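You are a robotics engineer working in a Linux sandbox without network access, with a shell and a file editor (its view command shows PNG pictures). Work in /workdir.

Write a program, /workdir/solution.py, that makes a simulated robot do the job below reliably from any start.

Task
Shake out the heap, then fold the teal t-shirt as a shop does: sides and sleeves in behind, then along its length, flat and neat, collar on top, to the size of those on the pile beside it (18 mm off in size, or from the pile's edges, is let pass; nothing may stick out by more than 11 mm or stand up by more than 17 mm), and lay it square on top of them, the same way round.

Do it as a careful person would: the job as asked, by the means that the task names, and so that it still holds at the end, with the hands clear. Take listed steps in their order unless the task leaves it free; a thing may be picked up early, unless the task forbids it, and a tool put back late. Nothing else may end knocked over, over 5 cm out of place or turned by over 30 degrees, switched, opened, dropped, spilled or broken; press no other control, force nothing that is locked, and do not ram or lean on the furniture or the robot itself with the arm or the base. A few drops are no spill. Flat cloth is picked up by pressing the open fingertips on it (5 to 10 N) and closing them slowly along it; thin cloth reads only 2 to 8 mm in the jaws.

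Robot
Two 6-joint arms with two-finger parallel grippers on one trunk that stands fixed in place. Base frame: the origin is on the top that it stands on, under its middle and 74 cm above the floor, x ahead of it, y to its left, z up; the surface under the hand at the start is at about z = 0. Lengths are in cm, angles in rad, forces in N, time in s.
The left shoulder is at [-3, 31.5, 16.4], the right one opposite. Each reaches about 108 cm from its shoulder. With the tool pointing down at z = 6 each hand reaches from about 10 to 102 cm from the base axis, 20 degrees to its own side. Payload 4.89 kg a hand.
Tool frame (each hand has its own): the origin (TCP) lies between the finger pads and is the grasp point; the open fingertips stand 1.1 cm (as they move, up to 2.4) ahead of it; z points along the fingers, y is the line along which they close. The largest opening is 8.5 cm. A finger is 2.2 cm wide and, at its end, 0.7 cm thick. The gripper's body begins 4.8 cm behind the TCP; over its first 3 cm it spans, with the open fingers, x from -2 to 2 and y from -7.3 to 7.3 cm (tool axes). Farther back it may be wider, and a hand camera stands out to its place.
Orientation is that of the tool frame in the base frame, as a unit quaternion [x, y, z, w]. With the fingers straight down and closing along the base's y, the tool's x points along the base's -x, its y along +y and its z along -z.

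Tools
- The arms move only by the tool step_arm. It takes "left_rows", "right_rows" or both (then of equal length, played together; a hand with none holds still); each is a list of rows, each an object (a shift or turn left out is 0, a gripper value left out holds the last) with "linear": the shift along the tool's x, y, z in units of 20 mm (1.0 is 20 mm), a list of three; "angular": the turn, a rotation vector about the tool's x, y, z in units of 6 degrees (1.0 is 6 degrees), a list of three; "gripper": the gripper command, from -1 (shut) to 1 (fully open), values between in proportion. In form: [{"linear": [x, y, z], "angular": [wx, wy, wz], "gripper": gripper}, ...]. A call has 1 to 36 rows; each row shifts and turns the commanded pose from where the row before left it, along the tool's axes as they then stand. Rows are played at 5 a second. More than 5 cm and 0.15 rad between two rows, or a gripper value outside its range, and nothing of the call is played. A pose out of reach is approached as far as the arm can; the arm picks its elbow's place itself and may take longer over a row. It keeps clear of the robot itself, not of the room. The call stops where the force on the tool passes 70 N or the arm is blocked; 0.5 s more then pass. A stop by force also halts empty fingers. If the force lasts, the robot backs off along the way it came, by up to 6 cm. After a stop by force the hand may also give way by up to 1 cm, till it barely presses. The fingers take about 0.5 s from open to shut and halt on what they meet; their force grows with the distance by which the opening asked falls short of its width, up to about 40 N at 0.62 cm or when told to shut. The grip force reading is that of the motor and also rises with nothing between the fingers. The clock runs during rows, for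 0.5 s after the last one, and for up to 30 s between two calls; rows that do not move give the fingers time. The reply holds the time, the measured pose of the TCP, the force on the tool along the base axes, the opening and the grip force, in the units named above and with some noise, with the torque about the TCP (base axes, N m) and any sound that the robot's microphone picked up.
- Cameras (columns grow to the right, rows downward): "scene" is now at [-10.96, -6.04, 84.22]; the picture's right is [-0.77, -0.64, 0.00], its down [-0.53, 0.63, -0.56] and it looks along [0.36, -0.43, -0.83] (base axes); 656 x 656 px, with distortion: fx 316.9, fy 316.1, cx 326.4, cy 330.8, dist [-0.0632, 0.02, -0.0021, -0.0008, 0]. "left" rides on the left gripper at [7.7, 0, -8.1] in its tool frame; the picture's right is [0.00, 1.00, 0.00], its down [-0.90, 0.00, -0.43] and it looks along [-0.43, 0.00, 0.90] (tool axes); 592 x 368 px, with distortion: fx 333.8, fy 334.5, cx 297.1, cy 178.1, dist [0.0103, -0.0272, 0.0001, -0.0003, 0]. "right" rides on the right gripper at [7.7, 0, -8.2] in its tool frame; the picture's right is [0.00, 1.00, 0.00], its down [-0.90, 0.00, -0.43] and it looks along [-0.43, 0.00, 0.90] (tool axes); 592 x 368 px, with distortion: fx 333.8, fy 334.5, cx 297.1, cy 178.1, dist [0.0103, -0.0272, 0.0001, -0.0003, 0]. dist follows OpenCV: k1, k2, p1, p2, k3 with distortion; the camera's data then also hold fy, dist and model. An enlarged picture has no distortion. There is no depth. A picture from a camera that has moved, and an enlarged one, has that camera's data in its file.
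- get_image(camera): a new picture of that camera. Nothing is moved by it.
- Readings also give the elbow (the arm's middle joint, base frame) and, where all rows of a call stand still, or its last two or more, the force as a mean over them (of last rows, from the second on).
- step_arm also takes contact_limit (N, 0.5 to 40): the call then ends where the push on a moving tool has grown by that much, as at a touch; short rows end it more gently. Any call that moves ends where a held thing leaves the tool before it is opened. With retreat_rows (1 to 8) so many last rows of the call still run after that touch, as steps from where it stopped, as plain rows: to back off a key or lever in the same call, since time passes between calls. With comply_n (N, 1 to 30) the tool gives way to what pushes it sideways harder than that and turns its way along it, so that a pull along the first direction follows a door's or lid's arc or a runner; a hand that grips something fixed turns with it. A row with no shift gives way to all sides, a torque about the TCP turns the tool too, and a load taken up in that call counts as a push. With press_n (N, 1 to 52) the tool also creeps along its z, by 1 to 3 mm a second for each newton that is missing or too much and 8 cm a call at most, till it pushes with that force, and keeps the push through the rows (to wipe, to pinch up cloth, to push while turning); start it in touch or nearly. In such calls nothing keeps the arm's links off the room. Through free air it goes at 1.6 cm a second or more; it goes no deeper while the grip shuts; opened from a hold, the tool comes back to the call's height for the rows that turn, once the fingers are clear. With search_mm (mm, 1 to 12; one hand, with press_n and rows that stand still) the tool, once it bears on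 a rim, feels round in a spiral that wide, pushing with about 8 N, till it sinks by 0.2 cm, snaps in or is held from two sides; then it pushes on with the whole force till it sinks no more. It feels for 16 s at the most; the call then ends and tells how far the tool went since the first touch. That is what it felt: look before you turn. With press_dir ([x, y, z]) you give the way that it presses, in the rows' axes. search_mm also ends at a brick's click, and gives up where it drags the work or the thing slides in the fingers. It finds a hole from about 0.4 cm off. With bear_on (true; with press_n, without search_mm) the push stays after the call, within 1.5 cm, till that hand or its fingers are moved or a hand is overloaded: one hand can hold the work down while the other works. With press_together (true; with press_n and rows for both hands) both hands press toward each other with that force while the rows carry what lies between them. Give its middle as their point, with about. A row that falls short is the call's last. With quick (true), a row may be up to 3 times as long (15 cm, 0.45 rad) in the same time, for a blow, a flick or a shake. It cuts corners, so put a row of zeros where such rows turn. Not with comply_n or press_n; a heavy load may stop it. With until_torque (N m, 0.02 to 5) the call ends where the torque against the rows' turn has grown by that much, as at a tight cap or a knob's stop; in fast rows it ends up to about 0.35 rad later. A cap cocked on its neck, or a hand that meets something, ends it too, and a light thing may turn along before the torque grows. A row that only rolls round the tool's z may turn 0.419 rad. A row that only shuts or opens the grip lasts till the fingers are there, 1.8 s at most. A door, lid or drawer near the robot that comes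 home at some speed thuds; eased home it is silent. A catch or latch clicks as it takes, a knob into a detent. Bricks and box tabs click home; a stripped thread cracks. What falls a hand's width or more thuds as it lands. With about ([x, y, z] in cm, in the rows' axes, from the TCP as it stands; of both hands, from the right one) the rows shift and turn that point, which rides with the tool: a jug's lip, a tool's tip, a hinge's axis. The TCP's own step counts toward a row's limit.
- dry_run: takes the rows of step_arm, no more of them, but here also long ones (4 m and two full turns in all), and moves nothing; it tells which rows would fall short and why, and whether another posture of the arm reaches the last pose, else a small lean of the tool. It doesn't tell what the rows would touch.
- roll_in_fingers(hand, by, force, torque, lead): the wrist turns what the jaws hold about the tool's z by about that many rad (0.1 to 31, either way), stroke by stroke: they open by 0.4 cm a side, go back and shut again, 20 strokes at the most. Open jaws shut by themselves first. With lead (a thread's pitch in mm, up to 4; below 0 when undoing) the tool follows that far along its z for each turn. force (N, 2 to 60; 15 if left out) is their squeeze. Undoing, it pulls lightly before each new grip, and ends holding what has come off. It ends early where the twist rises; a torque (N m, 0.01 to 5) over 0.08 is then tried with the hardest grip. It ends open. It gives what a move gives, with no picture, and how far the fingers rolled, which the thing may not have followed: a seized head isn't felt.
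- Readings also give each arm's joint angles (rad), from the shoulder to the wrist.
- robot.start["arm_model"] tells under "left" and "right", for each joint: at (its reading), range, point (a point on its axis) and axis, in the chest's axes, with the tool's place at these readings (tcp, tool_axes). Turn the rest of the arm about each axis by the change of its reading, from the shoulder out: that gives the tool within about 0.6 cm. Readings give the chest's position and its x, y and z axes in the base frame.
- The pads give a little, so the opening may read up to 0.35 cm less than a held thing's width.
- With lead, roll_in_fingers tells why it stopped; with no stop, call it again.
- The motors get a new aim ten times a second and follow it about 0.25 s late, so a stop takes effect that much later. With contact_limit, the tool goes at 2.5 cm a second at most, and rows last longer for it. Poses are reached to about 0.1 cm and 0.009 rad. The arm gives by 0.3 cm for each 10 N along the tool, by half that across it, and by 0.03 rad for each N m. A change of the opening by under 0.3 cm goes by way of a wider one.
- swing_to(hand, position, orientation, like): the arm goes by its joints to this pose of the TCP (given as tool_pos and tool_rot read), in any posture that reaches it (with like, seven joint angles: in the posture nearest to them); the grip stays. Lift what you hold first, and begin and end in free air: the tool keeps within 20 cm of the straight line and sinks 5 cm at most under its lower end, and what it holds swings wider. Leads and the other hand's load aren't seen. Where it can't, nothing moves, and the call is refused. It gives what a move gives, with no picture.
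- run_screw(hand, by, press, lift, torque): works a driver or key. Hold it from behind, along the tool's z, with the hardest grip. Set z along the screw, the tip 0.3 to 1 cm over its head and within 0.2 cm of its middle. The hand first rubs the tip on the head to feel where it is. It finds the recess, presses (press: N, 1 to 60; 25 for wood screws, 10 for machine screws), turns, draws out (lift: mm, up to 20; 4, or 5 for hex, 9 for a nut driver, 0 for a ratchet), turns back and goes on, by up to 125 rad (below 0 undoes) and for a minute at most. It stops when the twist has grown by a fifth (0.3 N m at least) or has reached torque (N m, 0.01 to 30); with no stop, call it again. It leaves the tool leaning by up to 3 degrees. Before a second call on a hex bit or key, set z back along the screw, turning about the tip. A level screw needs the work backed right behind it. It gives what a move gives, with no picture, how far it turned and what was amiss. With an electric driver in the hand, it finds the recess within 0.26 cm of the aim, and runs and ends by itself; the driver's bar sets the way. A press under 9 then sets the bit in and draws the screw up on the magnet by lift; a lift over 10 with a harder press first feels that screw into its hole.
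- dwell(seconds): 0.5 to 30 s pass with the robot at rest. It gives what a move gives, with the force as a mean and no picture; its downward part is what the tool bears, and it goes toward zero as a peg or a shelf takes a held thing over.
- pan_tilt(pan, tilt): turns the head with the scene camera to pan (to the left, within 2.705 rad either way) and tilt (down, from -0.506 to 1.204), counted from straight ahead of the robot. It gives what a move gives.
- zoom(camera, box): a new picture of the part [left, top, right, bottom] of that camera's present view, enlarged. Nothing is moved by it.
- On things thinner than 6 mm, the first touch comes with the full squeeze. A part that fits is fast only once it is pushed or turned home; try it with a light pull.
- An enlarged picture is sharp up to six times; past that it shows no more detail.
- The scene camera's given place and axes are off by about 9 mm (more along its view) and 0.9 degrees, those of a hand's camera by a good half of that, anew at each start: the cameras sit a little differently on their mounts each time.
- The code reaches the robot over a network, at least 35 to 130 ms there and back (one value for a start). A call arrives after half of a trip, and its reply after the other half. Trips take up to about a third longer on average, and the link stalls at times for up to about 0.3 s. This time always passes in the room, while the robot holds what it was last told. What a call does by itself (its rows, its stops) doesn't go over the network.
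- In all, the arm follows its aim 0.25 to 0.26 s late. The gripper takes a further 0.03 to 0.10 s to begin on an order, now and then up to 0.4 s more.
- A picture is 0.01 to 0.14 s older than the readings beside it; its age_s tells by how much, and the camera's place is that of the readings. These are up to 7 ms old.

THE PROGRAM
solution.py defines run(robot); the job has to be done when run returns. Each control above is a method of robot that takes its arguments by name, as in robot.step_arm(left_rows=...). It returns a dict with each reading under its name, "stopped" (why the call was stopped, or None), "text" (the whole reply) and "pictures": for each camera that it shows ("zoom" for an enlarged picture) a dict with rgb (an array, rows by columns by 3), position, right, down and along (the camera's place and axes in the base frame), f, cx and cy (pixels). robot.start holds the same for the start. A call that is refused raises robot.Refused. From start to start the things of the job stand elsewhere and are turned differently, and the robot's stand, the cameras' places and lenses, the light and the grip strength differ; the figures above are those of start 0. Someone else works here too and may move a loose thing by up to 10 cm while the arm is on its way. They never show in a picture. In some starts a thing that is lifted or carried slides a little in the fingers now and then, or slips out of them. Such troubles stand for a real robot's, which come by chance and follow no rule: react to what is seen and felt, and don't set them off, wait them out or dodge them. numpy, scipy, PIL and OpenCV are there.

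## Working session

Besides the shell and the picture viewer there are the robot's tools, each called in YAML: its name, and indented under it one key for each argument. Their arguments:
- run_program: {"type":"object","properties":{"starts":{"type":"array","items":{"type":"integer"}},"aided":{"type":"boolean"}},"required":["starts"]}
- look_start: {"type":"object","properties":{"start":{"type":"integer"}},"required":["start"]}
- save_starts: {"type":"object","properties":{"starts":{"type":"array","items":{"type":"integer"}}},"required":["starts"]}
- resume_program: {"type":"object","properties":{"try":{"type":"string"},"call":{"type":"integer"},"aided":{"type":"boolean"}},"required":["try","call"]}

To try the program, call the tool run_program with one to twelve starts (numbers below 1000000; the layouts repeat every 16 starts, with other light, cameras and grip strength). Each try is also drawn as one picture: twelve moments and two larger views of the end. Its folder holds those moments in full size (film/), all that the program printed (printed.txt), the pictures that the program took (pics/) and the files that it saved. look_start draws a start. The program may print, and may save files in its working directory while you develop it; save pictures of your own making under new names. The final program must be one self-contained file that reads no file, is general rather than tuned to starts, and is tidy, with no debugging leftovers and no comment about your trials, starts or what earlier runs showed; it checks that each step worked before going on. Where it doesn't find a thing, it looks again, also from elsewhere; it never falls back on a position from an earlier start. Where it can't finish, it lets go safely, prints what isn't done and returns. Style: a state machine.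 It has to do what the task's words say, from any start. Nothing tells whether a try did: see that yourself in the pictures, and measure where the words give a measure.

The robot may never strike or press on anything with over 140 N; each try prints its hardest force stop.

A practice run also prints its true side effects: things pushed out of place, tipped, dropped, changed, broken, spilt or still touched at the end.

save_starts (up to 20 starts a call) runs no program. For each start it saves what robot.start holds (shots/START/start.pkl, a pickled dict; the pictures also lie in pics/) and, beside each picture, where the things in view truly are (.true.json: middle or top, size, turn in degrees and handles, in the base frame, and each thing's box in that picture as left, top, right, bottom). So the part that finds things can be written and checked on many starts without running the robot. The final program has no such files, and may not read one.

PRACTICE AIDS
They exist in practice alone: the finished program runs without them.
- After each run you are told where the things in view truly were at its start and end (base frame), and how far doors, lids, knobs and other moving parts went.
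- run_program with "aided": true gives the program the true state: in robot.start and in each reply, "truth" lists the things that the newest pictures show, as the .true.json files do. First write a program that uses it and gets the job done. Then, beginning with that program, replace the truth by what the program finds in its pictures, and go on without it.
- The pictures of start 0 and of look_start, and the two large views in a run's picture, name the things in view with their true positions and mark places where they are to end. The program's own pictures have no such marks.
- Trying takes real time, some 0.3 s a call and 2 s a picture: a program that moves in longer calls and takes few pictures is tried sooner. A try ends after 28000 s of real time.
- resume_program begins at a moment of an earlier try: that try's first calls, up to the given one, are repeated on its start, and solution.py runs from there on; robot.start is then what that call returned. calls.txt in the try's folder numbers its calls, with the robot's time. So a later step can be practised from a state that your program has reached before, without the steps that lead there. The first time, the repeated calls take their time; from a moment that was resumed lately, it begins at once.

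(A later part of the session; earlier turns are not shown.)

```bash
cd /workdir; cat dev/p3_job.py
```

```text
# ------------------------------------------------------------- state machine

TABLE = Plan((2, -48), (70, 48), 0.25)
ROOM = Plan((-25, -100), (70, 100), 0.5)
OVERVIEW = (130, 150, 530, 480)
HANG_VIEW = (130, 20, 530, 420)
PILE_RIM = 0.4
BASE_RADIUS, MAST_RADIUS = 7.5, 5.0
FINGER_ROOM = 3.3
SPANS = {"hem": 31.4, "cuff": 51.3, "side": 35.3}
MOST_IN_A_ROW = {"hem": 2, "cuff": 1, "side": 2}
MOST_VISITS = {"survey": 4, "pick_up": 16, "shake_out": 36, "take_far_corner": 36, "spread": 45, "inspect": 90,
               "smooth_shoulders": 24, "stack": 6, "check_stack": 20, "push_aside": 3, "push_along": 3, "recover": 25}


class Job:
    """Each state is a method that does one step, checks it and returns the next state."""

    def __init__(self, robot):
        self.worker = Worker(robot)
        self.random = np.random.default_rng(1)
        self.visits = Counter()
        self.resume = self.survey
        self.home = self.pile = self.pile_hand = None
        self.pile_moved = self.stacked = False
        self.holder, self.by_corner, self.span = None, False, None
        self.hangs = []
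        self.shirt = self.centre = self.axis = self.piece = None
        self.rehangs = self.smoothings = self.pats = 0
        self.fault = self.hump = None
        self.retried = []

    def run(self):
        state = self.survey
        while state:
            name = state.__name__
            self.visits[name] += 1
            if self.visits[name] > MOST_VISITS.get(name, 12):
                state = self.give_up
            print("%.0f s: %s" % (self.worker.reading["time_s"], state.__name__))
            try:
                state = state()
            except (Setback, self.worker.robot.Refused) as setback:
                print("  setback:", setback)
                state = self.recover

    # ---- looking

    def overview(self, z=0.5):
        shirt = see_shirt(self.worker.picture("scene", OVERVIEW), TABLE, z)
        if shirt is None:
            raise Setback("the shirt is not in front of the robot")
        return shirt

    def side_view(self, hand):
        self.worker.fast({hand: pose((43, SIDE[hand] * 26), 42, 90 * SIDE[hand], (0, -18 * SIDE[hand]))}).go()
        return self.worker.picture(hand)

    def views(self):
        """Pictures of the whole table, taken one at a time for as long as more are asked for."""
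        yield self.worker.picture("scene")
        for hand in reversed(HANDS):
            yield self.side_view(hand)
        for pan in (-0.9, 0.9):
            self.worker.call("pan_tilt", pan=pan, tilt=1.0)
            picture = self.worker.picture("scene")
            self.worker.call("pan_tilt", pan=0.0, tilt=1.1)
            yield picture

    def find(self, what, see, z):
        for picture in self.views():
            patch = see(picture, ROOM, z)
            if patch:
                return patch.centre
        raise Setback("the %s is nowhere to be seen" % what)

    def inward(self, hand, xy):
        """The way to lean over a place: ahead, or also inward where it lies close inside the arm's base."""
        away = xy - self.worker.base[hand]
        return -45 * SIDE[hand] if away[1] * SIDE[hand] < -12 and away[0] < 14 else 0

    def close_look(self, what, see, hand, xy, z):
        for _ in range(4):
            room = min(82, self.worker.side_wall[hand] - 17)
            place = np.clip(xy, (-4, -room), (self.worker.wall - 16, room))
            picture = self.worker.picture_from_above(hand, place, self.inward(hand, place), 20)
            patch = see(picture, Plan.around(xy, 30, 0.15), z)
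            if patch is None:
                xy = self.find(what, see, z)
            elif np.linalg.norm(patch.centre - xy) > 2.5:
                xy = patch.centre
            else:
                return patch
        raise Setback("no clear view of the " + what)

    def look_at_pile(self, xy):
        z = PILE_HEIGHT - 1
        pile = Box.fit(self.close_look("pile", see_pile, self.pile_hand, xy, z), X).grown(PILE_RIM)
        print("  pile:", pile)
        if self.pile_moved and abs(pile.width - self.home.width) + abs(pile.length - self.home.length) > 4:
            raise Setback("the pile is partly covered")
        self.pile = pile
        if not self.pile_moved:
            self.home = pile

    def measure(self, see, xy, z):
        """A rectangle as the mean of two opposite views, in which the camera's own errors cancel."""
        other = OTHER[self.pile_hand]
        self.worker.fast({other: ASIDE[other]})
        pictures = [self.worker.picture_from_above(self.pile_hand, xy, yaw, 13, 36) for yaw in (-90, 90)]
        patches = [see(picture, Plan.around(xy, 22, 0.12), z) for picture in pictures]
        if None in patches:
            raise Setback("what was to be measured is not there")
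        return Box.mean([Box.fit(patch, X) for patch in patches]), pictures, patches

    # ---- where the pile goes

    def lane(self):
        """The y along which the pile slides to and from its home, clear of the arm's base."""
        base = self.worker.base[self.pile_hand][1]
        offset = self.home.centre[1] - base
        return base + np.sign(offset) * max(abs(offset), self.pile.width / 2 + 10.7)

    def lane_end(self):
        return min(38.0, self.worker.wall - 27)

    def in_lane(self, xy):
        return xy[0] < self.lane_end() - 6 and abs(xy[1] - self.lane()) < 8

    def free_span(self):
        """The stretch of y in front of the robot that the pile leaves free."""
        span = [-34.0, 34.0]
        if self.pile_moved:
            side = SIDE[self.pile_hand]
            span[side > 0] = side * min(34.0, (side * self.pile.corners()[:, 1]).min())
        return span

    def pile_in_the_way(self):
        return (SIDE[self.pile_hand] * self.pile.corners()[:, 1]).min() < 25

    def in_front(self, xy):
        return abs(xy[1]) < 12

    def gate(self):
        """Places by which the pile gets between the arm's base and the corner of the folded shirt."""
        piece, pile, hand = self.piece, self.pile, self.pile_hand
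        out = SIDE[hand] * left_of(piece.axis)
        touching = piece.centre + (out * (piece.width + pile.width) - piece.axis * (piece.length + pile.length)) / 2
        room = np.linalg.norm(pile.moved(touching, piece.axis).corners() - self.worker.base[hand], axis=1).min() - BASE_RADIUS
        middle = touching + (out - piece.axis) * np.clip(0.4 * room, 1.0, 2.5)
        return [(xy, heading(piece.axis)) for xy in (middle + 10 * piece.axis + 1.5 * out, middle)]

    def slide_pile(self, goal, axis=X):
        hand, pile = self.pile_hand, self.pile
        mouth = np.array([self.lane_end() - 2, self.lane()])
        path = []
        if self.in_lane(pile.centre):
            swing = np.sign(mouth[1] - self.worker.base[hand][1]) * 0.35 * pile.length * abs(pile.axis[1])
            path += [(np.array([pile.centre[0] + 7, mouth[1] + swing]), 0.7 * heading(pile.axis)), (mouth, 0.0)]
        if self.in_front(goal) != self.in_front(pile.centre):
            path += self.gate()[::1 if self.in_front(goal) else -1]
        if self.in_lane(goal):
            path += [(mouth, 0.0), (np.array([goal[0] + 6, mouth[1]]), 0.0)]
        self.pile_moved = True
        self.worker.drag(hand, pile, path + [(goal, heading(axis))], toward(self.inward(hand, self.home.centre)))
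        self.pile = pile.moved(goal, axis)

    def set_pile_aside(self):
        """Slides the pile to where it is clear both of the arm's base and of the space that the folding needs."""
        side = SIDE[self.pile_hand]
        room = self.worker.side_wall[self.pile_hand] - self.pile.width / 2 - 2.6
        self.slide_pile(np.array([self.lane_end() + 5, side * min(np.clip(side * self.lane(), 42, 48), room)]))
        self.look_at_pile(self.pile.centre)

    # ---- states: getting ready

    def survey(self):
        worker = self.worker
        worker.call("pan_tilt", pan=0.0, tilt=1.1)
        worker.park()
        worker.wall = 45 + np.mean([table_end(worker.picture(h), np.array([45, SIDE[h] * 20]), X, 35) for h in HANDS])
        xy = self.find("pile", see_pile, PILE_HEIGHT)
        self.pile_hand = "left" if xy[1] > 0 else "right"
        side = SIDE[self.pile_hand]
        end = 40 + table_end(self.side_view(self.pile_hand), np.array([43, side * 40]), side * Y, 60)
        worker.side_wall[self.pile_hand] = end
        print("  table ends at x %.1f and y %.1f" % (worker.wall, side * end))
        self.look_at_pile(xy)
        self.resume = self.inspect
        return self.clear_table if self.pile_in_the_way() else self.pick_up

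    def clear_table(self):
        if self.pile_moved:
            with suppress(Setback):
                self.look_at_pile(self.pile.centre)
        self.set_pile_aside()
        return self.pick_up if not self.visits["pick_up"] else self.inspect

    # ---- states: from a heap to a flat shirt

    def take_one(self, shirt, spots, bite, **options):
        """Pinches the first of the spots that a hand can get at, the free or nearer hand first."""
        worker = self.worker
        busy = {self.pile_hand} if self.in_front(self.pile.centre) else worker.holding
        for xy, out in spots:
            for hand in sorted(set(HANDS) - busy, key=lambda h: -SIDE[h] * xy[1]):
                away = xy - worker.base[hand]
                across = left_of(unit(away))
                grip = worker.grip_for(hand, xy, out if np.linalg.norm(away) > 26 else across * np.sign(across @ out), bite)
                off_pile = self.pile.beyond(xy)
                if not -1.5 < off_pile < bite + 1 and worker.can_pinch({hand: grip}):
                    worker.pinch({hand: grip}, shirt, PILE_HEIGHT * (off_pile < 0), **options)
                    return hand
        raise Setback("no corner of the shirt is in reach")

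    def pick_up(self):
        """Takes the heap by the sharpest corner that sticks out of it."""
        worker = self.worker
        worker.park()
        xy = self.find("shirt", see_shirt, 4.0)
        hand = "left" if xy[1] > 0 else "right"
        worker.park({OTHER[hand]: ASIDE[OTHER[hand]], hand: PARK[hand]})
        shirt = self.close_look("shirt", see_shirt, hand, xy, 2.0)
        doubt = 0.04 * (self.visits["pick_up"] - 1)
        corners = sorted(shirt.corners(), key=lambda c: c[2] + doubt * self.random.normal())
        spots = [c[:2] for c in corners] + [(shirt.points[self.pile.beyond(shirt.points).argmin()], X)]
        self.holder = self.take_one(shirt, spots, 4.0, thickness=2.0, hover=20)
        self.by_corner = False
        return self.shake_out

    def shake_out(self):
        """Shakes the shirt in one hand and draws it out along the table, so that its lowest corner lies farthest."""
        worker, hand = self.worker, self.holder
        side, lean = SIDE[hand], (0, 55 * SIDE[hand])
        ends = np.clip(np.add(self.free_span(), (8, -8)), -24, 24)
        start, end = ends[::side]
        worker.by([hand], z=9).fast({hand: pose((38, worker.at[hand][1]), 26), OTHER[hand]: ASIDE[OTHER[hand]]})
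        worker.fast({hand: pose((38, -6 * side), 72, 0, lean)})
        worker.shake([hand], 14)
        worker.fast({hand: pose((35, start), 61, 0, lean)}).to({hand: pose((36, end), 2.5)}, step=9, turn=0.3).go()
        worker.check_hold()
        if self.pile_in_the_way():
            worker.release({hand: side * Y}, 2)
            worker.park()
            return self.clear_table
        return self.take_far_corner

    def take_far_corner(self):
        """The free hand takes the far corner. Two true corners are spread; else the shirt hangs by the new one."""
        worker, first = self.worker, self.holder
        shirt = self.overview()
        away = heading(-SIDE[first] * Y) + self.random.uniform(-20, 20)
        self.holder = self.take_one(shirt, [shirt.tip(toward(away + more)) for more in (0, 40, -40)], 3.0)
        if self.by_corner:
            self.hangs.append("corners")
            self.span = 60.0
            return self.spread
        worker.release({first: SIDE[first] * Y}, 2)
        self.by_corner = True
        return self.shake_out

    def spread(self):
        """Pulls the shirt taut between the hands, shakes it and lays it down."""
        worker, span = self.worker, self.span
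        self.smoothings = 0
        _, turn, apart = worker.pair()
        side = SIDE[self.pile_hand]
        middle = np.array([36, side * min(-1.5, side * self.free_span()[side > 0] - min(span, 56) / 2 - 5.5)])
        height = 57 if span < 45 else 49
        yaws = {h: 90 * round((worker.at[h][3] - turn) / 90) for h in HANDS}
        worker.by(HANDS, z=9).both(middle, height, width=min(span - 5, apart - 1), yaws=yaws).go()
        worker.both(middle, height, width=span + 5, step=0.5).go(contact_limit=2.5)
        worker.check_hold()
        width = worker.pair()[2] - 1
        worker.both(middle, height, width=width).shake(HANDS, 12)
        drop = np.interp(width, (40, 50, 60), (47.5, 38, 33))
        by_hem = self.hangs[-1] == "hem" and width < 38
        picture = worker.picture("scene", HANG_VIEW)
        front = colours(picture["rgb"], picture["cast"])[1].sum() > 40
        note("spread", self.hangs[-1], "width", width, "front", front)
        if by_hem and front and width > 29:
            self.lay_across(drop)
            return self.change_hands
        self.lay_ahead(middle[1], width, drop, by_hem)
        return self.inspect

    def lay_ahead(self, y, width, drop, by_hem):
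        """Lets the lower edge touch down near the robot, then lays the rest away from it."""
        worker = self.worker
        far = min(60, worker.wall - 8) if by_hem else min(19 + drop, 56, worker.wall - 10)
        near = max(far - drop - 2, 9.5 + 0.3 * max(width - 33, 0)), np.clip(y, -1.5, 1.5)
        worker.both(near, drop + 3, lean=(28, 0), step=4.8).wait().both(near, drop, lean=(28, 0))
        worker.both((far, y), 1.2, lean=(-12, 0), step=6)
        if by_hem:
            worker.release(every(HANDS, X))
        else:
            worker.release({h: X if abs(nearest(worker.at[h][3], 0, 180)) > 45 else SIDE[h] * Y for h in HANDS}, 2)
        worker.park()

    def lay_across(self, drop):
        worker = self.worker
        x = min(36, worker.wall - 26.5)
        worker.both((x, 7), drop + 3, -90, lean=(0, -12), step=9).wait(2).both((x, 7), drop, -90, lean=(0, -12))
        worker.both((x, 17), drop - 11, -90, lean=(0, -26), step=6)
        worker.both((x, -16), 1.2, -90, lean=(0, 22), step=6)
        worker.release(every(HANDS, -Y), 2.5)
        worker.park()

    def change_hands(self):
        """The hem lies crosswise; taken with the hands exchanged, the shirt hangs with its back to the robot."""
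        shirt = self.overview()
        hem = hem_handles(shirt, -Y)
        self.hangs.append("across")
        if hem and self.take_pair(shirt, "hem", *sorted(hem, key=lambda spot: spot[0][0])):
            return self.spread
        return self.inspect

    def inspect(self):
        """Sees how the shirt lies, and either starts folding or chooses where to take it next."""
< truncated lines 322-390 >
...oulders = [extent(axis, 8.3 * out) for out in outs]
        slopes = [extent(axis, 12 * out) - extent(axis, 16 * out) for out in outs]
        faults = [16.4 - min(sides), 22.9 - min(hem), 22 - min(shoulders), np.ptp(shoulders) - 1.3, max(slopes) - 2.3]
        note("flat", self.centre, axis, "faults", np.array(faults))
        return max(faults)

    def sleeve_spot(self, out):
        """The point on the outline to take a sleeve by, a little below the shoulder's end."""
        offsets = self.shirt.outline - self.centre
        along = (offsets @ self.axis)[(offsets @ (out + 0.3 * self.axis)).argmax()]
        return self.shirt.reach(self.centre, out, max(along - 1.8, 9) * self.axis)

    def smooth_shoulders(self):
        """Draws the sleeves apart on the table, which pulls the pleats out from between them."""
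        worker, outs, lean = self.worker, {h: self.outward(h) for h in HANDS}, (18, 0)
        self.smoothings += 1
        worker.pinch({h: Grip(self.sleeve_spot(out), out, jaw_yaw(out, 0), worker.bite(2.6)) for h, out in outs.items()},
                     self.shirt)
        middle, turn, apart = worker.pair()
        worker.both(middle, 1.8, turn, lean=lean).go()
        worker.both(middle, 1.8, turn, np.clip(48, apart + 1, apart + 14), lean, step=0.5).go(contact_limit=2.5)
        note("smoothed", apart, worker.pair()[2])
        worker.both(middle, 1.3, turn, worker.pair()[2] - 0.6, lean)
        worker.release(outs, 2)
        worker.park()
        return self.inspect

    # ---- states: folding

    def fold_line(self):
        """How far from the middle the sides are folded; a little is left for the folds to ease out."""
        return self.pile.width / 2 - 0.8

    def fold_side(self, hand):
        """Folds in the side and sleeve by this hand, drawing the sleeve on until the fold is seen to be in place."""
        worker, shirt, centre, axis, other = self.worker, self.shirt, self.centre, self.axis, OTHER[hand]
        out, line, bite = self.outward(hand), self.fold_line(), worker.bite(2.5)
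        grips = {hand: Grip(shirt.reach(centre, out, -20 * axis), out, jaw_yaw(out, 0), bite),
                 other: Grip(self.sleeve_spot(out), out, jaw_yaw(out, 180 * SIDE[hand]), bite)}
        if min((g.xy - centre) @ out for g in grips.values()) < line + 3:
            self.resume = self.inspect
            raise Setback("the side does not lie open")
        edges = worker.pinch(grips, shirt)
        ends = {h: edges[h] + out * (bite - 2 * ((g.xy - centre) @ out - line - 0.3)) for h, g in grips.items()}
        worker.arc(ends, {hand: 1.2, other: 1.4 if hand == "right" else 2.2}, 10)
        worker.go()
        seen = self.overview(0.8).edge - centre
        fold = seen[(abs(seen @ axis - 14) < 6) & (seen @ out > line - 2)] @ out
        excess = np.percentile(fold, 60) - line if len(fold) > 6 else 0.0
        note("excess", excess, len(fold))
        worker.by([other], -out * np.clip(2 * excess - 0.5, 0, 5), step=2.5)
        worker.release(every(HANDS, -out))
        worker.fast({h: pose(worker.at[h][:2] + (12 * (h != hand), 12 * SIDE[h]), 28, g.yaw / 2) for h, g in grips.items()})
        worker.park()

    def fold_first_side(self):
        self.fold_side("right")
        return self.check_first_side

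    def check_first_side(self):
        self.resume = self.inspect
        self.shirt, out = self.overview(0.8), self.outward("right")
        distance, slope, bulge = self.shirt.side(self.centre, out, self.axis, (-21, 19))
        off = distance - self.fold_line()
        print("  first fold %.1f from its line, slope %.3f, bulge %.1f" % (off, slope, bulge))
        if abs(off) > 1.5 or abs(slope) > 0.075 or bulge > 1.0:
            raise Setback("the first side is not folded cleanly")
        self.centre, self.axis = self.centre + out * off, unit(self.axis + slope * out)
        self.resume = self.check_first_side
        return self.fold_second_side

    def fold_second_side(self):
        self.fold_side("left")
        return self.check_strip

    def check_strip(self):
        self.resume = self.inspect
        self.shirt = self.overview(0.8)
        strip = Box.fit(self.shirt, self.axis)
        print("  strip:", strip)
        if strip.length < 30:
            return self.check_piece
        if not -3.2 < strip.width - self.pile.width < 0.5 or strip.bulge > 1.4 or strip.length < 44:
            raise Setback("the sides are not folded cleanly")
        self.resume = self.check_strip
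        return self.fold_length

    def corner_grips(self, shirt, box, d, inset, bite):
        """For each hand a grip on a folded piece's end toward d, the inset from its side."""
        grips = {}
        for hand in HANDS:
            out = left_of(d) * np.sign(left_of(d)[1]) * SIDE[hand]
            side = (shirt.reach(box.centre, out, d * (box.length / 2 - 5.5)) - box.centre) @ out
            xy = shirt.reach(box.centre, d, out * (side - inset))
            grips[hand] = Grip(xy, d, jaw_yaw(d, -90 * SIDE[hand]), bite, self.worker.off_mast(hand, xy))
        return grips

    def fold_length(self):
        """Folds the shoulders over onto the hem, which turns the collar up."""
        worker, shirt = self.worker, self.shirt
        strip = Box.fit(shirt, self.axis)
        axis, bite = strip.axis, worker.bite(4.2)
        hem, shoulders = (self.corner_grips(shirt, strip, s * axis, 1.9, bite) for s in (-1, 1))
        ends = worker.locate(hem, shirt, thickness=0.6)
        worker.pinch(shoulders, shirt, thickness=0.6, press=9)
        start, end = worker.pair()[0], (ends["left"] + ends["right"]) / 2 + (bite - 0.7) * axis
        way = unit(end - start)
        mirrored = {h: worker.at[h][:2] + way * ((start + end - 2 * worker.at[h][:2]) @ way) for h in HANDS}
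        worker.arc(mirrored, every(HANDS, 1.9), 12, -16 * X)
        worker.release(every(HANDS, -axis), 3.5)
        worker.park()
        return self.check_piece

    def check_piece(self):
        """Measures the shirt folded on the table; one that is not of the pile's size must be spread again."""
        self.resume = self.inspect
        self.piece, _, patches = self.measure(see_shirt, self.overview(1.3).centre, 1.0)
        print("  folded shirt:", self.piece)
        fault = self.fault_of(self.piece, patches, 0.3)
        if fault:
            raise Setback("the folded shirt " + fault)
        self.resume = self.check_piece
        return self.fetch_pile

    def fault_of(self, piece, patches, slack=0.0):
        """What is wrong with the folded shirt itself, if anything."""
        if not any(patch.front is not None and (patch.front - piece.centre) @ piece.axis < 0 for patch in patches):
            return "does not lie collar up"
        if max(abs(piece.width - self.pile.width), abs(piece.length - self.pile.length)) > 1.8 + slack:
            return "is not of the pile's size"
        return "has an edge that sticks out" if piece.bulge > 1.1 + slack else None

    # ---- states: onto the pile

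    def fetch_pile(self):
        """Slides the pile in between the robot and the folded shirt, where both hands reach it."""
        piece = self.piece
        goal = piece.centre - piece.axis * ((piece.length + self.pile.length) / 2 + FINGER_ROOM)
        goal += piece.axis * max(0, MAST_RADIUS + 0.6 + self.pile.length / 2 - goal @ piece.axis)
        self.look_at_pile(self.pile.centre)
        if self.in_lane(self.pile.centre):
            self.set_pile_aside()
        for _ in range(3):
            self.slide_pile(goal, piece.axis)
            top, pictures, patches = self.measure(see_pile, goal, PILE_HEIGHT - 1)
            self.pile = top.grown(PILE_RIM)
            print("  pile:", self.pile)
            collar = np.mean([collar_score(*view, PILE_HEIGHT) for view in zip(pictures, patches)])
            note("collar", collar, "goal", goal, heading(piece.axis))
            if collar < 0.8:
                print("  the pile's collar faces the robot, and the shirt cannot be drawn onto it that way")
                return self.give_up
            along, across = turned(self.pile.centre - goal, -np.radians(heading(piece.axis)))
            if -2.5 < along < 0.7 and abs(across) < 1.3 and self.pile.axis @ piece.axis > 0.997:
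                self.worker.park()
                return self.stack
        raise Setback("the pile did not come along")

    def stack(self):
        """Takes the folded shirt by its fold and draws it up onto the pile."""
        worker, pile = self.worker, self.pile
        shirt = self.overview(1.0)
        piece = Box.fit(shirt, X)
        if np.linalg.norm(piece.corners() - self.piece.corners(), axis=1).max() > 4.5:
            raise Setback("the folded shirt has been disturbed")
        axis, bite = piece.axis, worker.bite(2.9)
        grips = self.corner_grips(shirt, piece, -axis, 2.4, bite)
        worker.pinch(grips, shirt, thickness=1.0, press=9)
        middle, turn, _ = worker.pair()
        held = np.mean([g.xy + bite * axis for g in grips.values()], 0) - piece.centre
        swing = heading(pile.axis) - heading(self.piece.axis)
        goal = pile.centre + turned(held, np.radians(heading(pile.axis) - heading(axis)))
        self.resume, self.pats = self.check_stack, 0
        worker.both(middle - axis, 7, turn, step=2.2)
        worker.both(goal + 20 * pile.axis, 11, turn + swing, step=2.4)
        worker.both(goal + 10 * pile.axis, 11, turn + swing, step=2.4).go()
        worker.check_hold()
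        worker.both(goal, PILE_HEIGHT + 1.2, turn + swing, lean=(12, 0), step=1.8)
        worker.release(every(HANDS, -pile.axis), 2)
        worker.park()
        return self.check_stack

    def check_stack(self):
        """Measures the shirt on the pile. A hump is patted down; a shirt that is not neat is folded anew."""
        pile, self.resume = self.pile, self.inspect
        top, pictures, patches = self.measure(see_shirt, pile.centre, PILE_HEIGHT + 1.0)
        edges = np.mean([pile.beyond(patch.outline).max() for patch in patches])
        edges = max(edges, abs(pile.beyond(top.corners())).max())
        self.hump, rise = highest_hump(pictures, top, PILE_HEIGHT + 2.4)
        print("  on the pile: %s; %.1f from the edges, stands up by %.1f" % (top, edges, rise))
        self.fault = self.fault_of(top, patches) or ("does not lie square on the pile" if edges > 1.8 else None)
        if not self.fault and rise > 0.9 and self.pats < 2:
            return self.pat_down
        self.fault = self.fault or ("does not lie flat" if rise > 1.6 else None)
        if self.fault and self.visits["stack"] < 4:
            raise Setback("the shirt " + self.fault)
        self.stacked, self.resume = True, self.find_stack
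        return self.return_pile

    def pat_down(self):
        self.resume, self.pats = self.check_stack, self.pats + 1
        self.worker.park()
        self.worker.pat("left" if self.hump[1] > self.pile.centre[1] else "right", self.hump, PILE_HEIGHT)
        return self.check_stack

    # ---- states: the pile goes home

    def return_pile(self):
        """Chooses the next push: sideways to the pile's lane, then along the lane."""
        x, y = self.pile.centre
        if abs(y - self.lane()) > 3.5 and x > self.worker.base[self.pile_hand][0] + self.pile.length / 3:
            return self.push_aside
        return self.push_along if x > self.home.centre[0] + 2 else self.finish

    def push_pile(self, path, face, reach):
        """Pushes the pile along a path of (centre, heading), at the edge that lies that far off at the face's angle."""
        path = [(self.pile.centre, heading(self.pile.axis)), *path]
        self.worker.push(self.pile_hand, [(centre + reach * toward(angle + face) + 0.6 * toward(angle), angle + face)
                                          for centre, angle in path])
        self.pile = self.pile.moved(path[-1][0], toward(path[-1][1]))
        return self.find_stack

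    def push_aside(self):
        """Where the pile has to get round the arm's base, it is turned so as to be pushed square on."""
        (x, y), lane, base = self.pile.centre, self.lane(), self.worker.base[self.pile_hand]
        way, path = np.sign(lane - y), []
        if way * y + 10 < way * base[1] < way * lane:
            passing = np.array([max(x, base[0] + BASE_RADIUS + 6 + self.pile.length / 2), base[1]])
            slant = heading(passing - (x, y)) - 90 * way
            path, x = [((passing + 2 * self.pile.centre) / 3, slant), (passing, slant)], passing[0]
        return self.push_pile([*path, (np.array([x + 2, lane]), 0.0)], -90 * way, self.pile.width / 2)

    def push_along(self):
        goal = np.array([self.home.centre[0], self.lane()])
        halfway = np.array([(goal[0] + self.pile.centre[0]) / 2, goal[1]])
        turn = np.clip(heading(self.home.axis), -8, 8) / 2
        return self.push_pile([(halfway, 0.0), (goal, turn)], 0, self.pile.length / 2 + 0.6)

    def find_stack(self):
        patch = self.close_look("pile", see_shirt, self.pile_hand, self.pile.centre, PILE_HEIGHT + 1.2)
        top = Box.fit(patch, self.pile.axis)
        print("  pile:", top)
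        self.pile = self.pile.moved(top.centre, top.axis)
        return self.return_pile

    def finish(self):
        self.worker.by([self.pile_hand], 10 * X, 6).go()
        if np.linalg.norm(self.pile.centre - self.home.centre) > 4.5 or self.pile.axis @ self.home.axis < 0.9:
            print("Not done: the pile is not back in its place.")
        elif self.fault:
            print("Not done: the shirt %s." % self.fault)
        else:
            print("Done: the folded shirt lies square on the pile.")

    # ---- states: when things go wrong

    def recover(self):
        self.worker.let_go(PILE_HEIGHT * self.pile_moved)
        if min(self.worker.reading[h + "_opening"] for h in HANDS) < OPEN / 2:
            print("  a gripper no longer opens")
            return self.give_up
        self.retried.append(self.resume)
        if self.retried[-3:] == [self.resume] * 3 and self.resume not in (self.survey, self.find_stack):
            self.retried.clear()
            return self.inspect
        return self.resume

    def give_up(self):
        """Lets go, and puts the pile back if it can."""
        try:
            self.worker.let_go(PILE_HEIGHT * self.pile_moved)
            if self.pile_moved and not self.stacked:
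                with suppress(Setback):
                    self.look_at_pile(self.pile.centre)
                if self.in_front(self.pile.centre):
                    self.set_pile_aside()
                self.slide_pile(self.home.centre)
                self.worker.park()
        except (Setback, self.worker.robot.Refused) as setback:
            print("  setback:", setback)
        print("Not done: " + ("the pile is not back in its place." if self.stacked else "the shirt is not folded and on the pile."))


def run(robot):
    Job(robot).run()
```

```bash
cd /workdir; sed -n 318,395p dev/p3_job.py; cat dev/dbg.py; cat dev/e13.py
```

```text
        return self.inspect

    def inspect(self):
        """Sees how the shirt lies, and either starts folding or chooses where to take it next."""
        self.resume = self.inspect
        shirt = see_shirt(self.worker.picture("scene", OVERVIEW), TABLE)
        if shirt is None or shirt.shown < 0.75 or shirt.area < 550:
            return self.pick_up
        if self.pile_in_the_way():
            return self.clear_table if self.pile.beyond(shirt.points).min() > 1 else self.pick_up
        (flat_misfit, flat), (misfit, lie) = fit_lies(shirt)
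        print("  misfit flat %.2f, folded once %.2f" % (flat_misfit, misfit))
        if flat_misfit < 1.35 and self.right_way_round(shirt, flat):
            if self.creasing() < 0.6 + 0.2 * min(self.rehangs, 4):
                return self.fold_first_side
            if self.smoothings < 2:
                return self.smooth_shoulders
            self.rehangs += 1
        if flat_misfit < 0.7:
            misfit, lie = flat_misfit, flat
        pairs = handle_pairs(shirt, lie if misfit < 0.7 else None, flat if flat_misfit < 1.25 else None)
        for name, *pair in pairs:
            if all(pair) and self.hangs[-MOST_IN_A_ROW[name]:] != [name] * MOST_IN_A_ROW[name]:
                left, right = sorted(pair, key=lambda spot: -spot[0][1])
                if self.take_pair(shirt, name, left, right) or self.take_pair(shirt, name, right, left):
                    return self.spread
        spots = [spot for _, *pair in pairs for spot in pair if spot]
        if misfit < 0.7 and not spots:
            normal = turned(X, lie[3])
            self.holder = self.take_one(shirt, [(shirt.reach(shirt.centre, -normal, 0 * X), -normal)], 3.0)
            self.by_corner = False
            return self.shake_out
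        away = 180 + self.random.uniform(-50, 50)
        spots += [shirt.tip(toward(away + more)) for more in (0, 45, -45, 90, -90)]
        self.holder, self.by_corner = self.take_one(shirt, spots, 3.0), True
        return self.shake_out

    def take_pair(self, shirt, name, left, right):
        """Pinches two handles, if the hands can get at them this way round."""
        worker = self.worker
        turn, apart = nearest(90 - heading(left[0] - right[0]), 0), np.linalg.norm(left[0] - right[0])
        grips = {h: worker.grip_for(h, *spot, later=turn) for h, spot in zip(HANDS, (left, right))}
        if abs(turn) > 115 or apart < 18 or self.pile.beyond(np.array([left[0], right[0]])).min() < 3:
            return False
        if not worker.can_pinch(grips):
            return False
        self.hangs.append(name)
        self.span = SPANS[name]
        worker.pinch(grips, shirt)
        return True

    def right_way_round(self, shirt, lie):
        """Whether the shirt lies face down in front of the robot, with the collar toward it."""
        self.shirt = shirt
        self.centre, self.axis = body_frame(shirt, lie)
        from_base = np.linalg.norm(self.centre - self.worker.base[self.pile_hand])
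        return (shirt.front is None and self.axis[0] < -0.95 and abs(self.centre[1]) < 5.5 and from_base > 49.5
                and 55.5 < self.centre[0] - HEM[1] < self.worker.wall - 2.5)

    def outward(self, hand):
        return -SIDE[hand] * left_of(self.axis)

    def creasing(self):
        """By how much the outline falls short of that of a smooth body with even shoulders."""
        def extent(d, offset):
            return (self.shirt.reach(self.centre, d, offset) - self.centre) @ d

        axis, outs = self.axis, [self.outward(h) for h in HANDS]
        if min(((self.shirt.outline - self.centre) @ out).max() for out in outs) < 15.5:
            return np.inf
        sides = [extent(out, v * axis) for out in outs for v in (-20, -12, -4, 1)]
        hem = [extent(-axis, 14 * out) for out in outs]
        shoulders = [extent(axis, 8.3 * out) for out in outs]
        slopes = [extent(axis, 12 * out) - extent(axis, 16 * out) for out in outs]
        faults = [16.4 - min(sides), 22.9 - min(hem), 22 - min(shoulders), np.ptp(shoulders) - 1.3, max(slopes) - 2.3]
        note("flat", self.centre, axis, "faults", np.array(faults))
        return max(faults)



# ---- development aids
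import time, pickle, sys, builtins
np.set_printoptions(precision=2, suppress=True, linewidth=200)
_D=dict(log=None,n=0,t0=time.time(),calls=0)
def log(*a):
    if _D['log'] is None: _D['log']=open('log.txt','w')
    builtins.print(*a,file=_D['log'],flush=True)
def print(*a): builtins.print(*a); log('>>',*a)
def note(*a): log('  -',*[('%.2f'%x if isinstance(x,(float,np.floating)) else x) for x in a])
_call=Arms.call
def _logged(s,name,**k):
    o=_call(s,name,**k); _D['calls']+=1
    fr=sys._getframe(1); names=[]
    while fr and len(names)<2:
        if fr.f_code.co_name not in('go','picture','<lambda>','<dictcomp>','<listcomp>','snap','_pic'): names.append(fr.f_code.co_name)
        fr=fr.f_back
    tag='<'.join(names); f=lambda v:' '.join('%.1f'%x for x in v); r=s.reading; _D['tag']=names[0]; _D['truth']=o.get('truth')
    if name not in('get_image','zoom'):
        log('#%d'%_D['calls'],tag,'t',r['time_s'],'r%.0f'%(time.time()-_D['t0']),*[f"| {f(s.measured(h)[:3])} F {f(r[h+'_force'])} o{r[h+'_opening']} g{r[h+'_grip_force']:.0f}" for h in HANDS if name!='step_arm' or h+'_rows' in k])
        for l in o['text'].split('\n'):
            if not l.startswith(('left_','right_','chest','head','time','left joints allow','right joints allow')) and l.strip(): log('    !',l[:220])
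    return o
Arms.call=_logged
_picture=Arms.picture
def _pic(s,camera,box=None):
    p=_picture(s,camera,box); _D['n']+=1; nm='%03d_%s_%s'%(_D['n'],_D.pop('name',_D['tag']).replace('picture_from_',''),camera[0])
    cv2.imwrite(nm+'.jpg',p['rgb'][...,::-1]); pickle.dump({**p,'truth':_D['truth'],'call':_D['calls'],'read':{a:v for a,v in s.reading.items() if a not in('pictures','arm_model')}},open(nm+'.pkl','wb'))
    log('   pic',nm,'#%d'%_D['calls']); return p
Arms.picture=_pic
def snap(arms,name,camera,box=None):
    _D['name']=name; return arms.picture(camera,box)
_jrun=Job.run
def _run(s):
    _D['job']=s; return _jrun(s)
Job.run=_run
_insp=Job.inspect
def inspect(s):
    return s.give_up if s.worker.reading['time_s']>_D.get('cap',300) else _insp(s)
Job.inspect=inspect
MOST_VISITS['recover']=8
def tlog(tag):
    for t in _D.get('truth') or []: log('  T',tag,t['name'][:12],*[str(t[k]).replace(' ','') for k in t if k not in('name','box')])
_hold=Worker.check_hold
def _h(s):
    f=sys._getframe(1)
    if 'stack' in (f.f_code.co_name,f.f_back.f_code.co_name): snap(s,'stack_'+f.f_code.co_name,'scene',HANG_VIEW if f.f_code.co_name=='stack' else OVERVIEW)
    return _hold(s)
Worker.check_hold=_h
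_meas=Job.measure
def _m(s,*a):
    r=_meas(s,*a); tlog('measure'); return r
Job.measure=_m

# ---- experiment aids
_D['cap']=380
def profile(j,xy,z,name):
    w=j.worker; h='left'; yaw=35; d=toward(yaw)
    w.fast({h:pose(np.array(xy)+17*d,z+16,yaw,45*d)},{h:OPEN}).go(); snap(w,name,h); w.park()
_rp=Job.return_pile
def return_pile(s):
    if s.visits['return_pile']==1: w=s.worker; w.park(); profile(s,s.pile.centre,4,'profile')
    return _rp(s)
Job.return_pile=return_pile
_fin=Job.finish
def finish(s):
    snap(s.worker,'end',s.pile_hand); tlog('end'); return _fin(s)
Job.finish=finish
```

```bash
cd /workdir; cat dev/p0_head.py
```

```text
"""Shakes out the teal t-shirt, folds it as a shop does and lays it on the pile.

The shirt is hung by its corners until it lies face down with the collar toward the robot.
Its sides are folded in and its shoulders are folded over onto the hem. The pile is then slid to
where both hands reach it, the folded shirt is drawn up onto it, and the pile is pushed home.

Lengths are in cm and angles in degrees, unless a name says otherwise.
"""
from collections import Counter, namedtuple
from contextlib import suppress

import cv2
import numpy as np
from scipy import ndimage, optimize
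from scipy.spatial.transform import Rotation

HANDS = ("left", "right")
SIDE = {"left": 1, "right": -1}
OTHER = {"left": "right", "right": "left"}
DOWN = np.diag([-1.0, 1.0, -1.0])
TIP = 2.4
OPEN = 8.5
X, Y = np.eye(2)
# The arm: height of its shoulder, lengths of its links, and the way from the fingertips to the wrist.
SHOULDER, UPPER_ARM, FOREARM, WRIST_LINK, WRIST_OFFSET, WRIST = 16.3, 42.5, 39.2, 10.0, 13.3, 25.0
# Knuckles, camera and wrist as balls in the tool frame.
BULGES = np.array([[0, 6, -7, 1], [0, -6, -7, 1], [7.7, 0, -8.2, 2.5], [0, 0, -23, 6], [0, 0, -28, 5]])


class Setback(Exception):
    """A step went wrong in a way that letting go and looking again may mend."""


# ------------------------------------------------------------------ geometry

def every(hands, value):
    return {hand: value for hand in hands}


def unit(v):
    v = np.asarray(v, float)
    return v / max(np.linalg.norm(v), 1e-9)


def turned(xy, radians):
    c, s = np.cos(radians), np.sin(radians)
    return np.stack([c * xy[..., 0] - s * xy[..., 1], s * xy[..., 0] + c * xy[..., 1]], -1)


def left_of(d):
    return np.array([-d[1], d[0]])


def heading(d):
    return np.degrees(np.arctan2(d[1], d[0]))


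def toward(degrees):
    return turned(X, np.radians(degrees))


def nearest(angle, wanted, period=360):
    return wanted + (angle - wanted + period / 2) % period - period / 2


def jaw_yaw(d, wanted):
    """The yaw nearest to the wanted one at which the jaws close along d."""
    return nearest(heading(d) - 90, wanted, 180)


def pose(xy, z, yaw=0.0, lean=(0.0, 0.0)):
    """Place of the shut fingertips, yaw, and the way that the gripper's body leans (degrees)."""
    return np.array([*xy, z, yaw, *lean], float)


def shifted(p, xy=(0.0, 0.0), z=0.0, lean=(0.0, 0.0)):
    return p + pose(xy, z, 0, lean)


def tool_frame(p):
    swing = Rotation.from_rotvec(np.radians([-p[5], p[4], 0]))
    axes = (swing * Rotation.from_euler("z", p[3], degrees=True)).as_matrix() @ DOWN
    return p[:3] - TIP * axes[:, 2], axes


# -------------------------------------------------------------------- motion

class Arms:
    """Keeps the commanded poses, gathers rows for both hands and plays them."""

    def __init__(self, robot):
        self.robot = robot
        self.reading = robot.start
        self.rows = []
        self.at = {h: self.measured(h) for h in HANDS}
        self.base = {h: np.array(robot.start["arm_model"][h]["point"][0][:2]) for h in HANDS}
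        self.wall = 60.0
        self.side_wall = every(HANDS, 200.0)
        self.cast = {}

    def measured(self, hand):
        axes = Rotation.from_quat(self.reading[hand + "_tool_rot"]).as_matrix()
        up = -axes[:, 2]
        lean = unit(up[:2]) * np.degrees(np.arccos(np.clip(up[2], -1, 1)))
        level = tool_frame(pose((0, 0), 0, 0, lean))[1].T @ axes
        joints = np.degrees(self.reading[hand + "_joint angles"])
        yaw = nearest(-heading(level[:2, 0]), SIDE[hand] * (joints[-1] - joints[0]))
        return np.r_[self.reading[hand + "_tool_pos"] - TIP * up, yaw, lean]

    def unloaded(self, hand):
        """The measured pose less what the arm gives under its load."""
        p, force = self.measured(hand), np.array(self.reading[hand + "_force"])
        along = tool_frame(p)[1][:, 2]
        p[:3] -= 0.015 * (force + along * (along @ force))
        return p

    def bearing(self, hand, xy):
        """The heading of the arm's plane, which is also the yaw at which the last joint is in mid range."""
        away = xy - self.base[hand]
        return heading(away) + SIDE[hand] * np.degrees(np.arcsin(min(1, WRIST_OFFSET / np.linalg.norm(away))))

    def elbow(self, hand, wrist, up):
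        plane = toward(self.bearing(hand, wrist[:2]))
        joint = wrist - WRIST_LINK * unit(np.cross([*left_of(plane), 0], up))
        out, high = (joint[:2] - self.base[hand]) @ plane, joint[2] - SHOULDER
        far = np.hypot(out, high)
        bend = np.arccos(np.clip((UPPER_ARM ** 2 + far ** 2 - FOREARM ** 2) / (2 * UPPER_ARM * far), -1, 1))
        return self.base[hand] + plane * UPPER_ARM * np.cos(np.arctan2(high, out) + bend)

    def roomward(self, hand, xy):
        """The way to lean that unfolds the arm: ahead, and inward for places between the bases."""
        return unit(X + Y * SIDE[hand] * min(0, SIDE[hand] * unit(xy - self.base[hand])[1]))

    def wall_lean(self, hand, p):
        """The least lean that must be added to a pose to keep the gripper and the elbow off the walls."""
        def trespass(lean):
            place, axes = tool_frame(shifted(p, lean=lean))
            balls = place + BULGES[:, :3] @ axes.T
            elbow = self.elbow(hand, p[:3] - WRIST * axes[:, 2], -axes[:, 2])
            return ((balls[:, 0] + BULGES[:, 3]).max() - self.wall - 0.8, SIDE[hand] * elbow[1] + 7.5 - self.side_wall[hand],
                    (BULGES[:, 3] + 2 - balls[:, 2]).max(), 0)

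        ahead, aside, _, _ = trespass(0 * X)
        if max(ahead, aside) <= 0:
            return 0 * X
        d = -X if ahead > aside else self.roomward(hand, p[:2])
        return d * min(range(0, 47, 2), key=lambda lean: max(trespass(lean * d)) + 0.01 * lean)

    def call(self, name, **arguments):
        reply = getattr(self.robot, name)(**arguments)
        if "left_tool_pos" in reply:
            self.reading = reply
        return reply

    def to(self, goals=None, grip=None, step=4.5, turn=0.135, rows=1):
        """Queues a straight move. grip maps a hand to an opening, or to a first and a last one."""
        goals = {h: shifted(goal, lean=self.wall_lean(h, goal)) for h, goal in (goals or {}).items()}
        for hand, goal in goals.items():
            change = goal - self.at[hand]
            angle = np.radians(np.linalg.norm(change[3:]))
            way = np.linalg.norm(change[:3]) + TIP * np.radians(np.linalg.norm(change[4:]))
            rows = max(rows, int(np.ceil(way / step)), int(np.ceil(angle / turn)))
        start, lean = dict(self.at), every(goals, 0 * X)
        for k in range(1, rows + 1):
            row = {h: {} for h in {*goals, *(grip or ())}}
            for hand, goal in goals.items():
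                place, axes = tool_frame(self.at[hand])
                between = start[hand] + (goal - start[hand]) * k / rows
                lean[hand] = lean[hand] + np.clip(self.wall_lean(hand, between) - lean[hand], -4, 4)
                self.at[hand] = shifted(between, lean=lean[hand])
                new_place, new_axes = tool_frame(self.at[hand])
                row[hand]["linear"] = (axes.T @ (new_place - place) / 2).tolist()
                row[hand]["angular"] = (Rotation.from_matrix(axes.T @ new_axes).as_rotvec(degrees=True) / 6).tolist()
            for hand, width in (grip or {}).items():
                first, last = np.broadcast_to(width, 2)
                row[hand]["gripper"] = float(2 * (first + (last - first) * k / rows) / OPEN - 1)
            self.rows.append(row)
        return self

    def fast(self, goals, grip=None):
        return self.to(goals, grip, step=12, turn=0.33)

    def by(self, hands, xy=(0.0, 0.0), z=0.0, **options):
        return self.to({h: shifted(self.at[h], xy[h] if isinstance(xy, dict) else xy, z) for h in hands}, **options)

    def wait(self, rows=1):
        return self.to(rows=rows)

    def reachable(self, *stops):
        """Whether the arms could pass through these goals, by the robot's own dry run."""
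        at, rows, self.rows = dict(self.at), self.rows, []
        for goals in stops:
            self.fast(goals)
        trial = {h + "_rows": [row.get(h, {}) for row in self.rows[:36]] for h in stops[0]}
        self.at, self.rows = at, rows
        return "fall short" not in self.call("dry_run", **trial)["text"]

    def go(self, **options):
        """Plays the queued rows; raises Setback unless the hands arrive or a touch was asked for."""
        rows, self.rows = self.rows, []
        if not rows:
            return
        hands = [h for h in HANDS if any(h in row for row in rows)] or ["left"]
        feeling = "press_n" in options or "contact_limit" in options
        if not feeling:
            options["quick"] = any(np.linalg.norm(r.get("linear", 0)) > 2.45 or np.linalg.norm(r.get("angular", 0)) > 1.4
                                   for row in rows for r in row.values())
        for first in range(0, len(rows), 36):
            part = {h + "_rows": [row.get(h, {}) for row in rows[first:first + 36]] for h in hands}
            reply = self.call("step_arm", **part, **options)
            if reply["stopped"] or "out of reach" in reply["text"]:
                break
        off = max(np.linalg.norm(self.measured(h)[:3] - self.at[h][:3]) for h in hands)
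        for hand in hands:
            error = self.unloaded(hand) - self.at[hand]
            if np.linalg.norm(error[3:]) < (4 if feeling else 1.2):
                error *= [1 if feeling or off > 1.2 else 0.5] * 3 + [0] * 3
            self.at[hand] = self.at[hand] + error
        if not feeling and (reply["stopped"] or off > 2):
            raise Setback(reply["stopped"] or "a hand did not get where it was sent")

    def picture(self, camera, box=None):
        if box is None:
            picture = self.call("get_image", camera=camera)["pictures"][camera]
        else:
            picture = self.call("zoom", camera=camera, box=list(box))["pictures"]["zoom"]
        if camera not in self.cast:
            self.cast[camera] = colour_cast(picture)
        return {**picture, "cast": self.cast[camera]}
```

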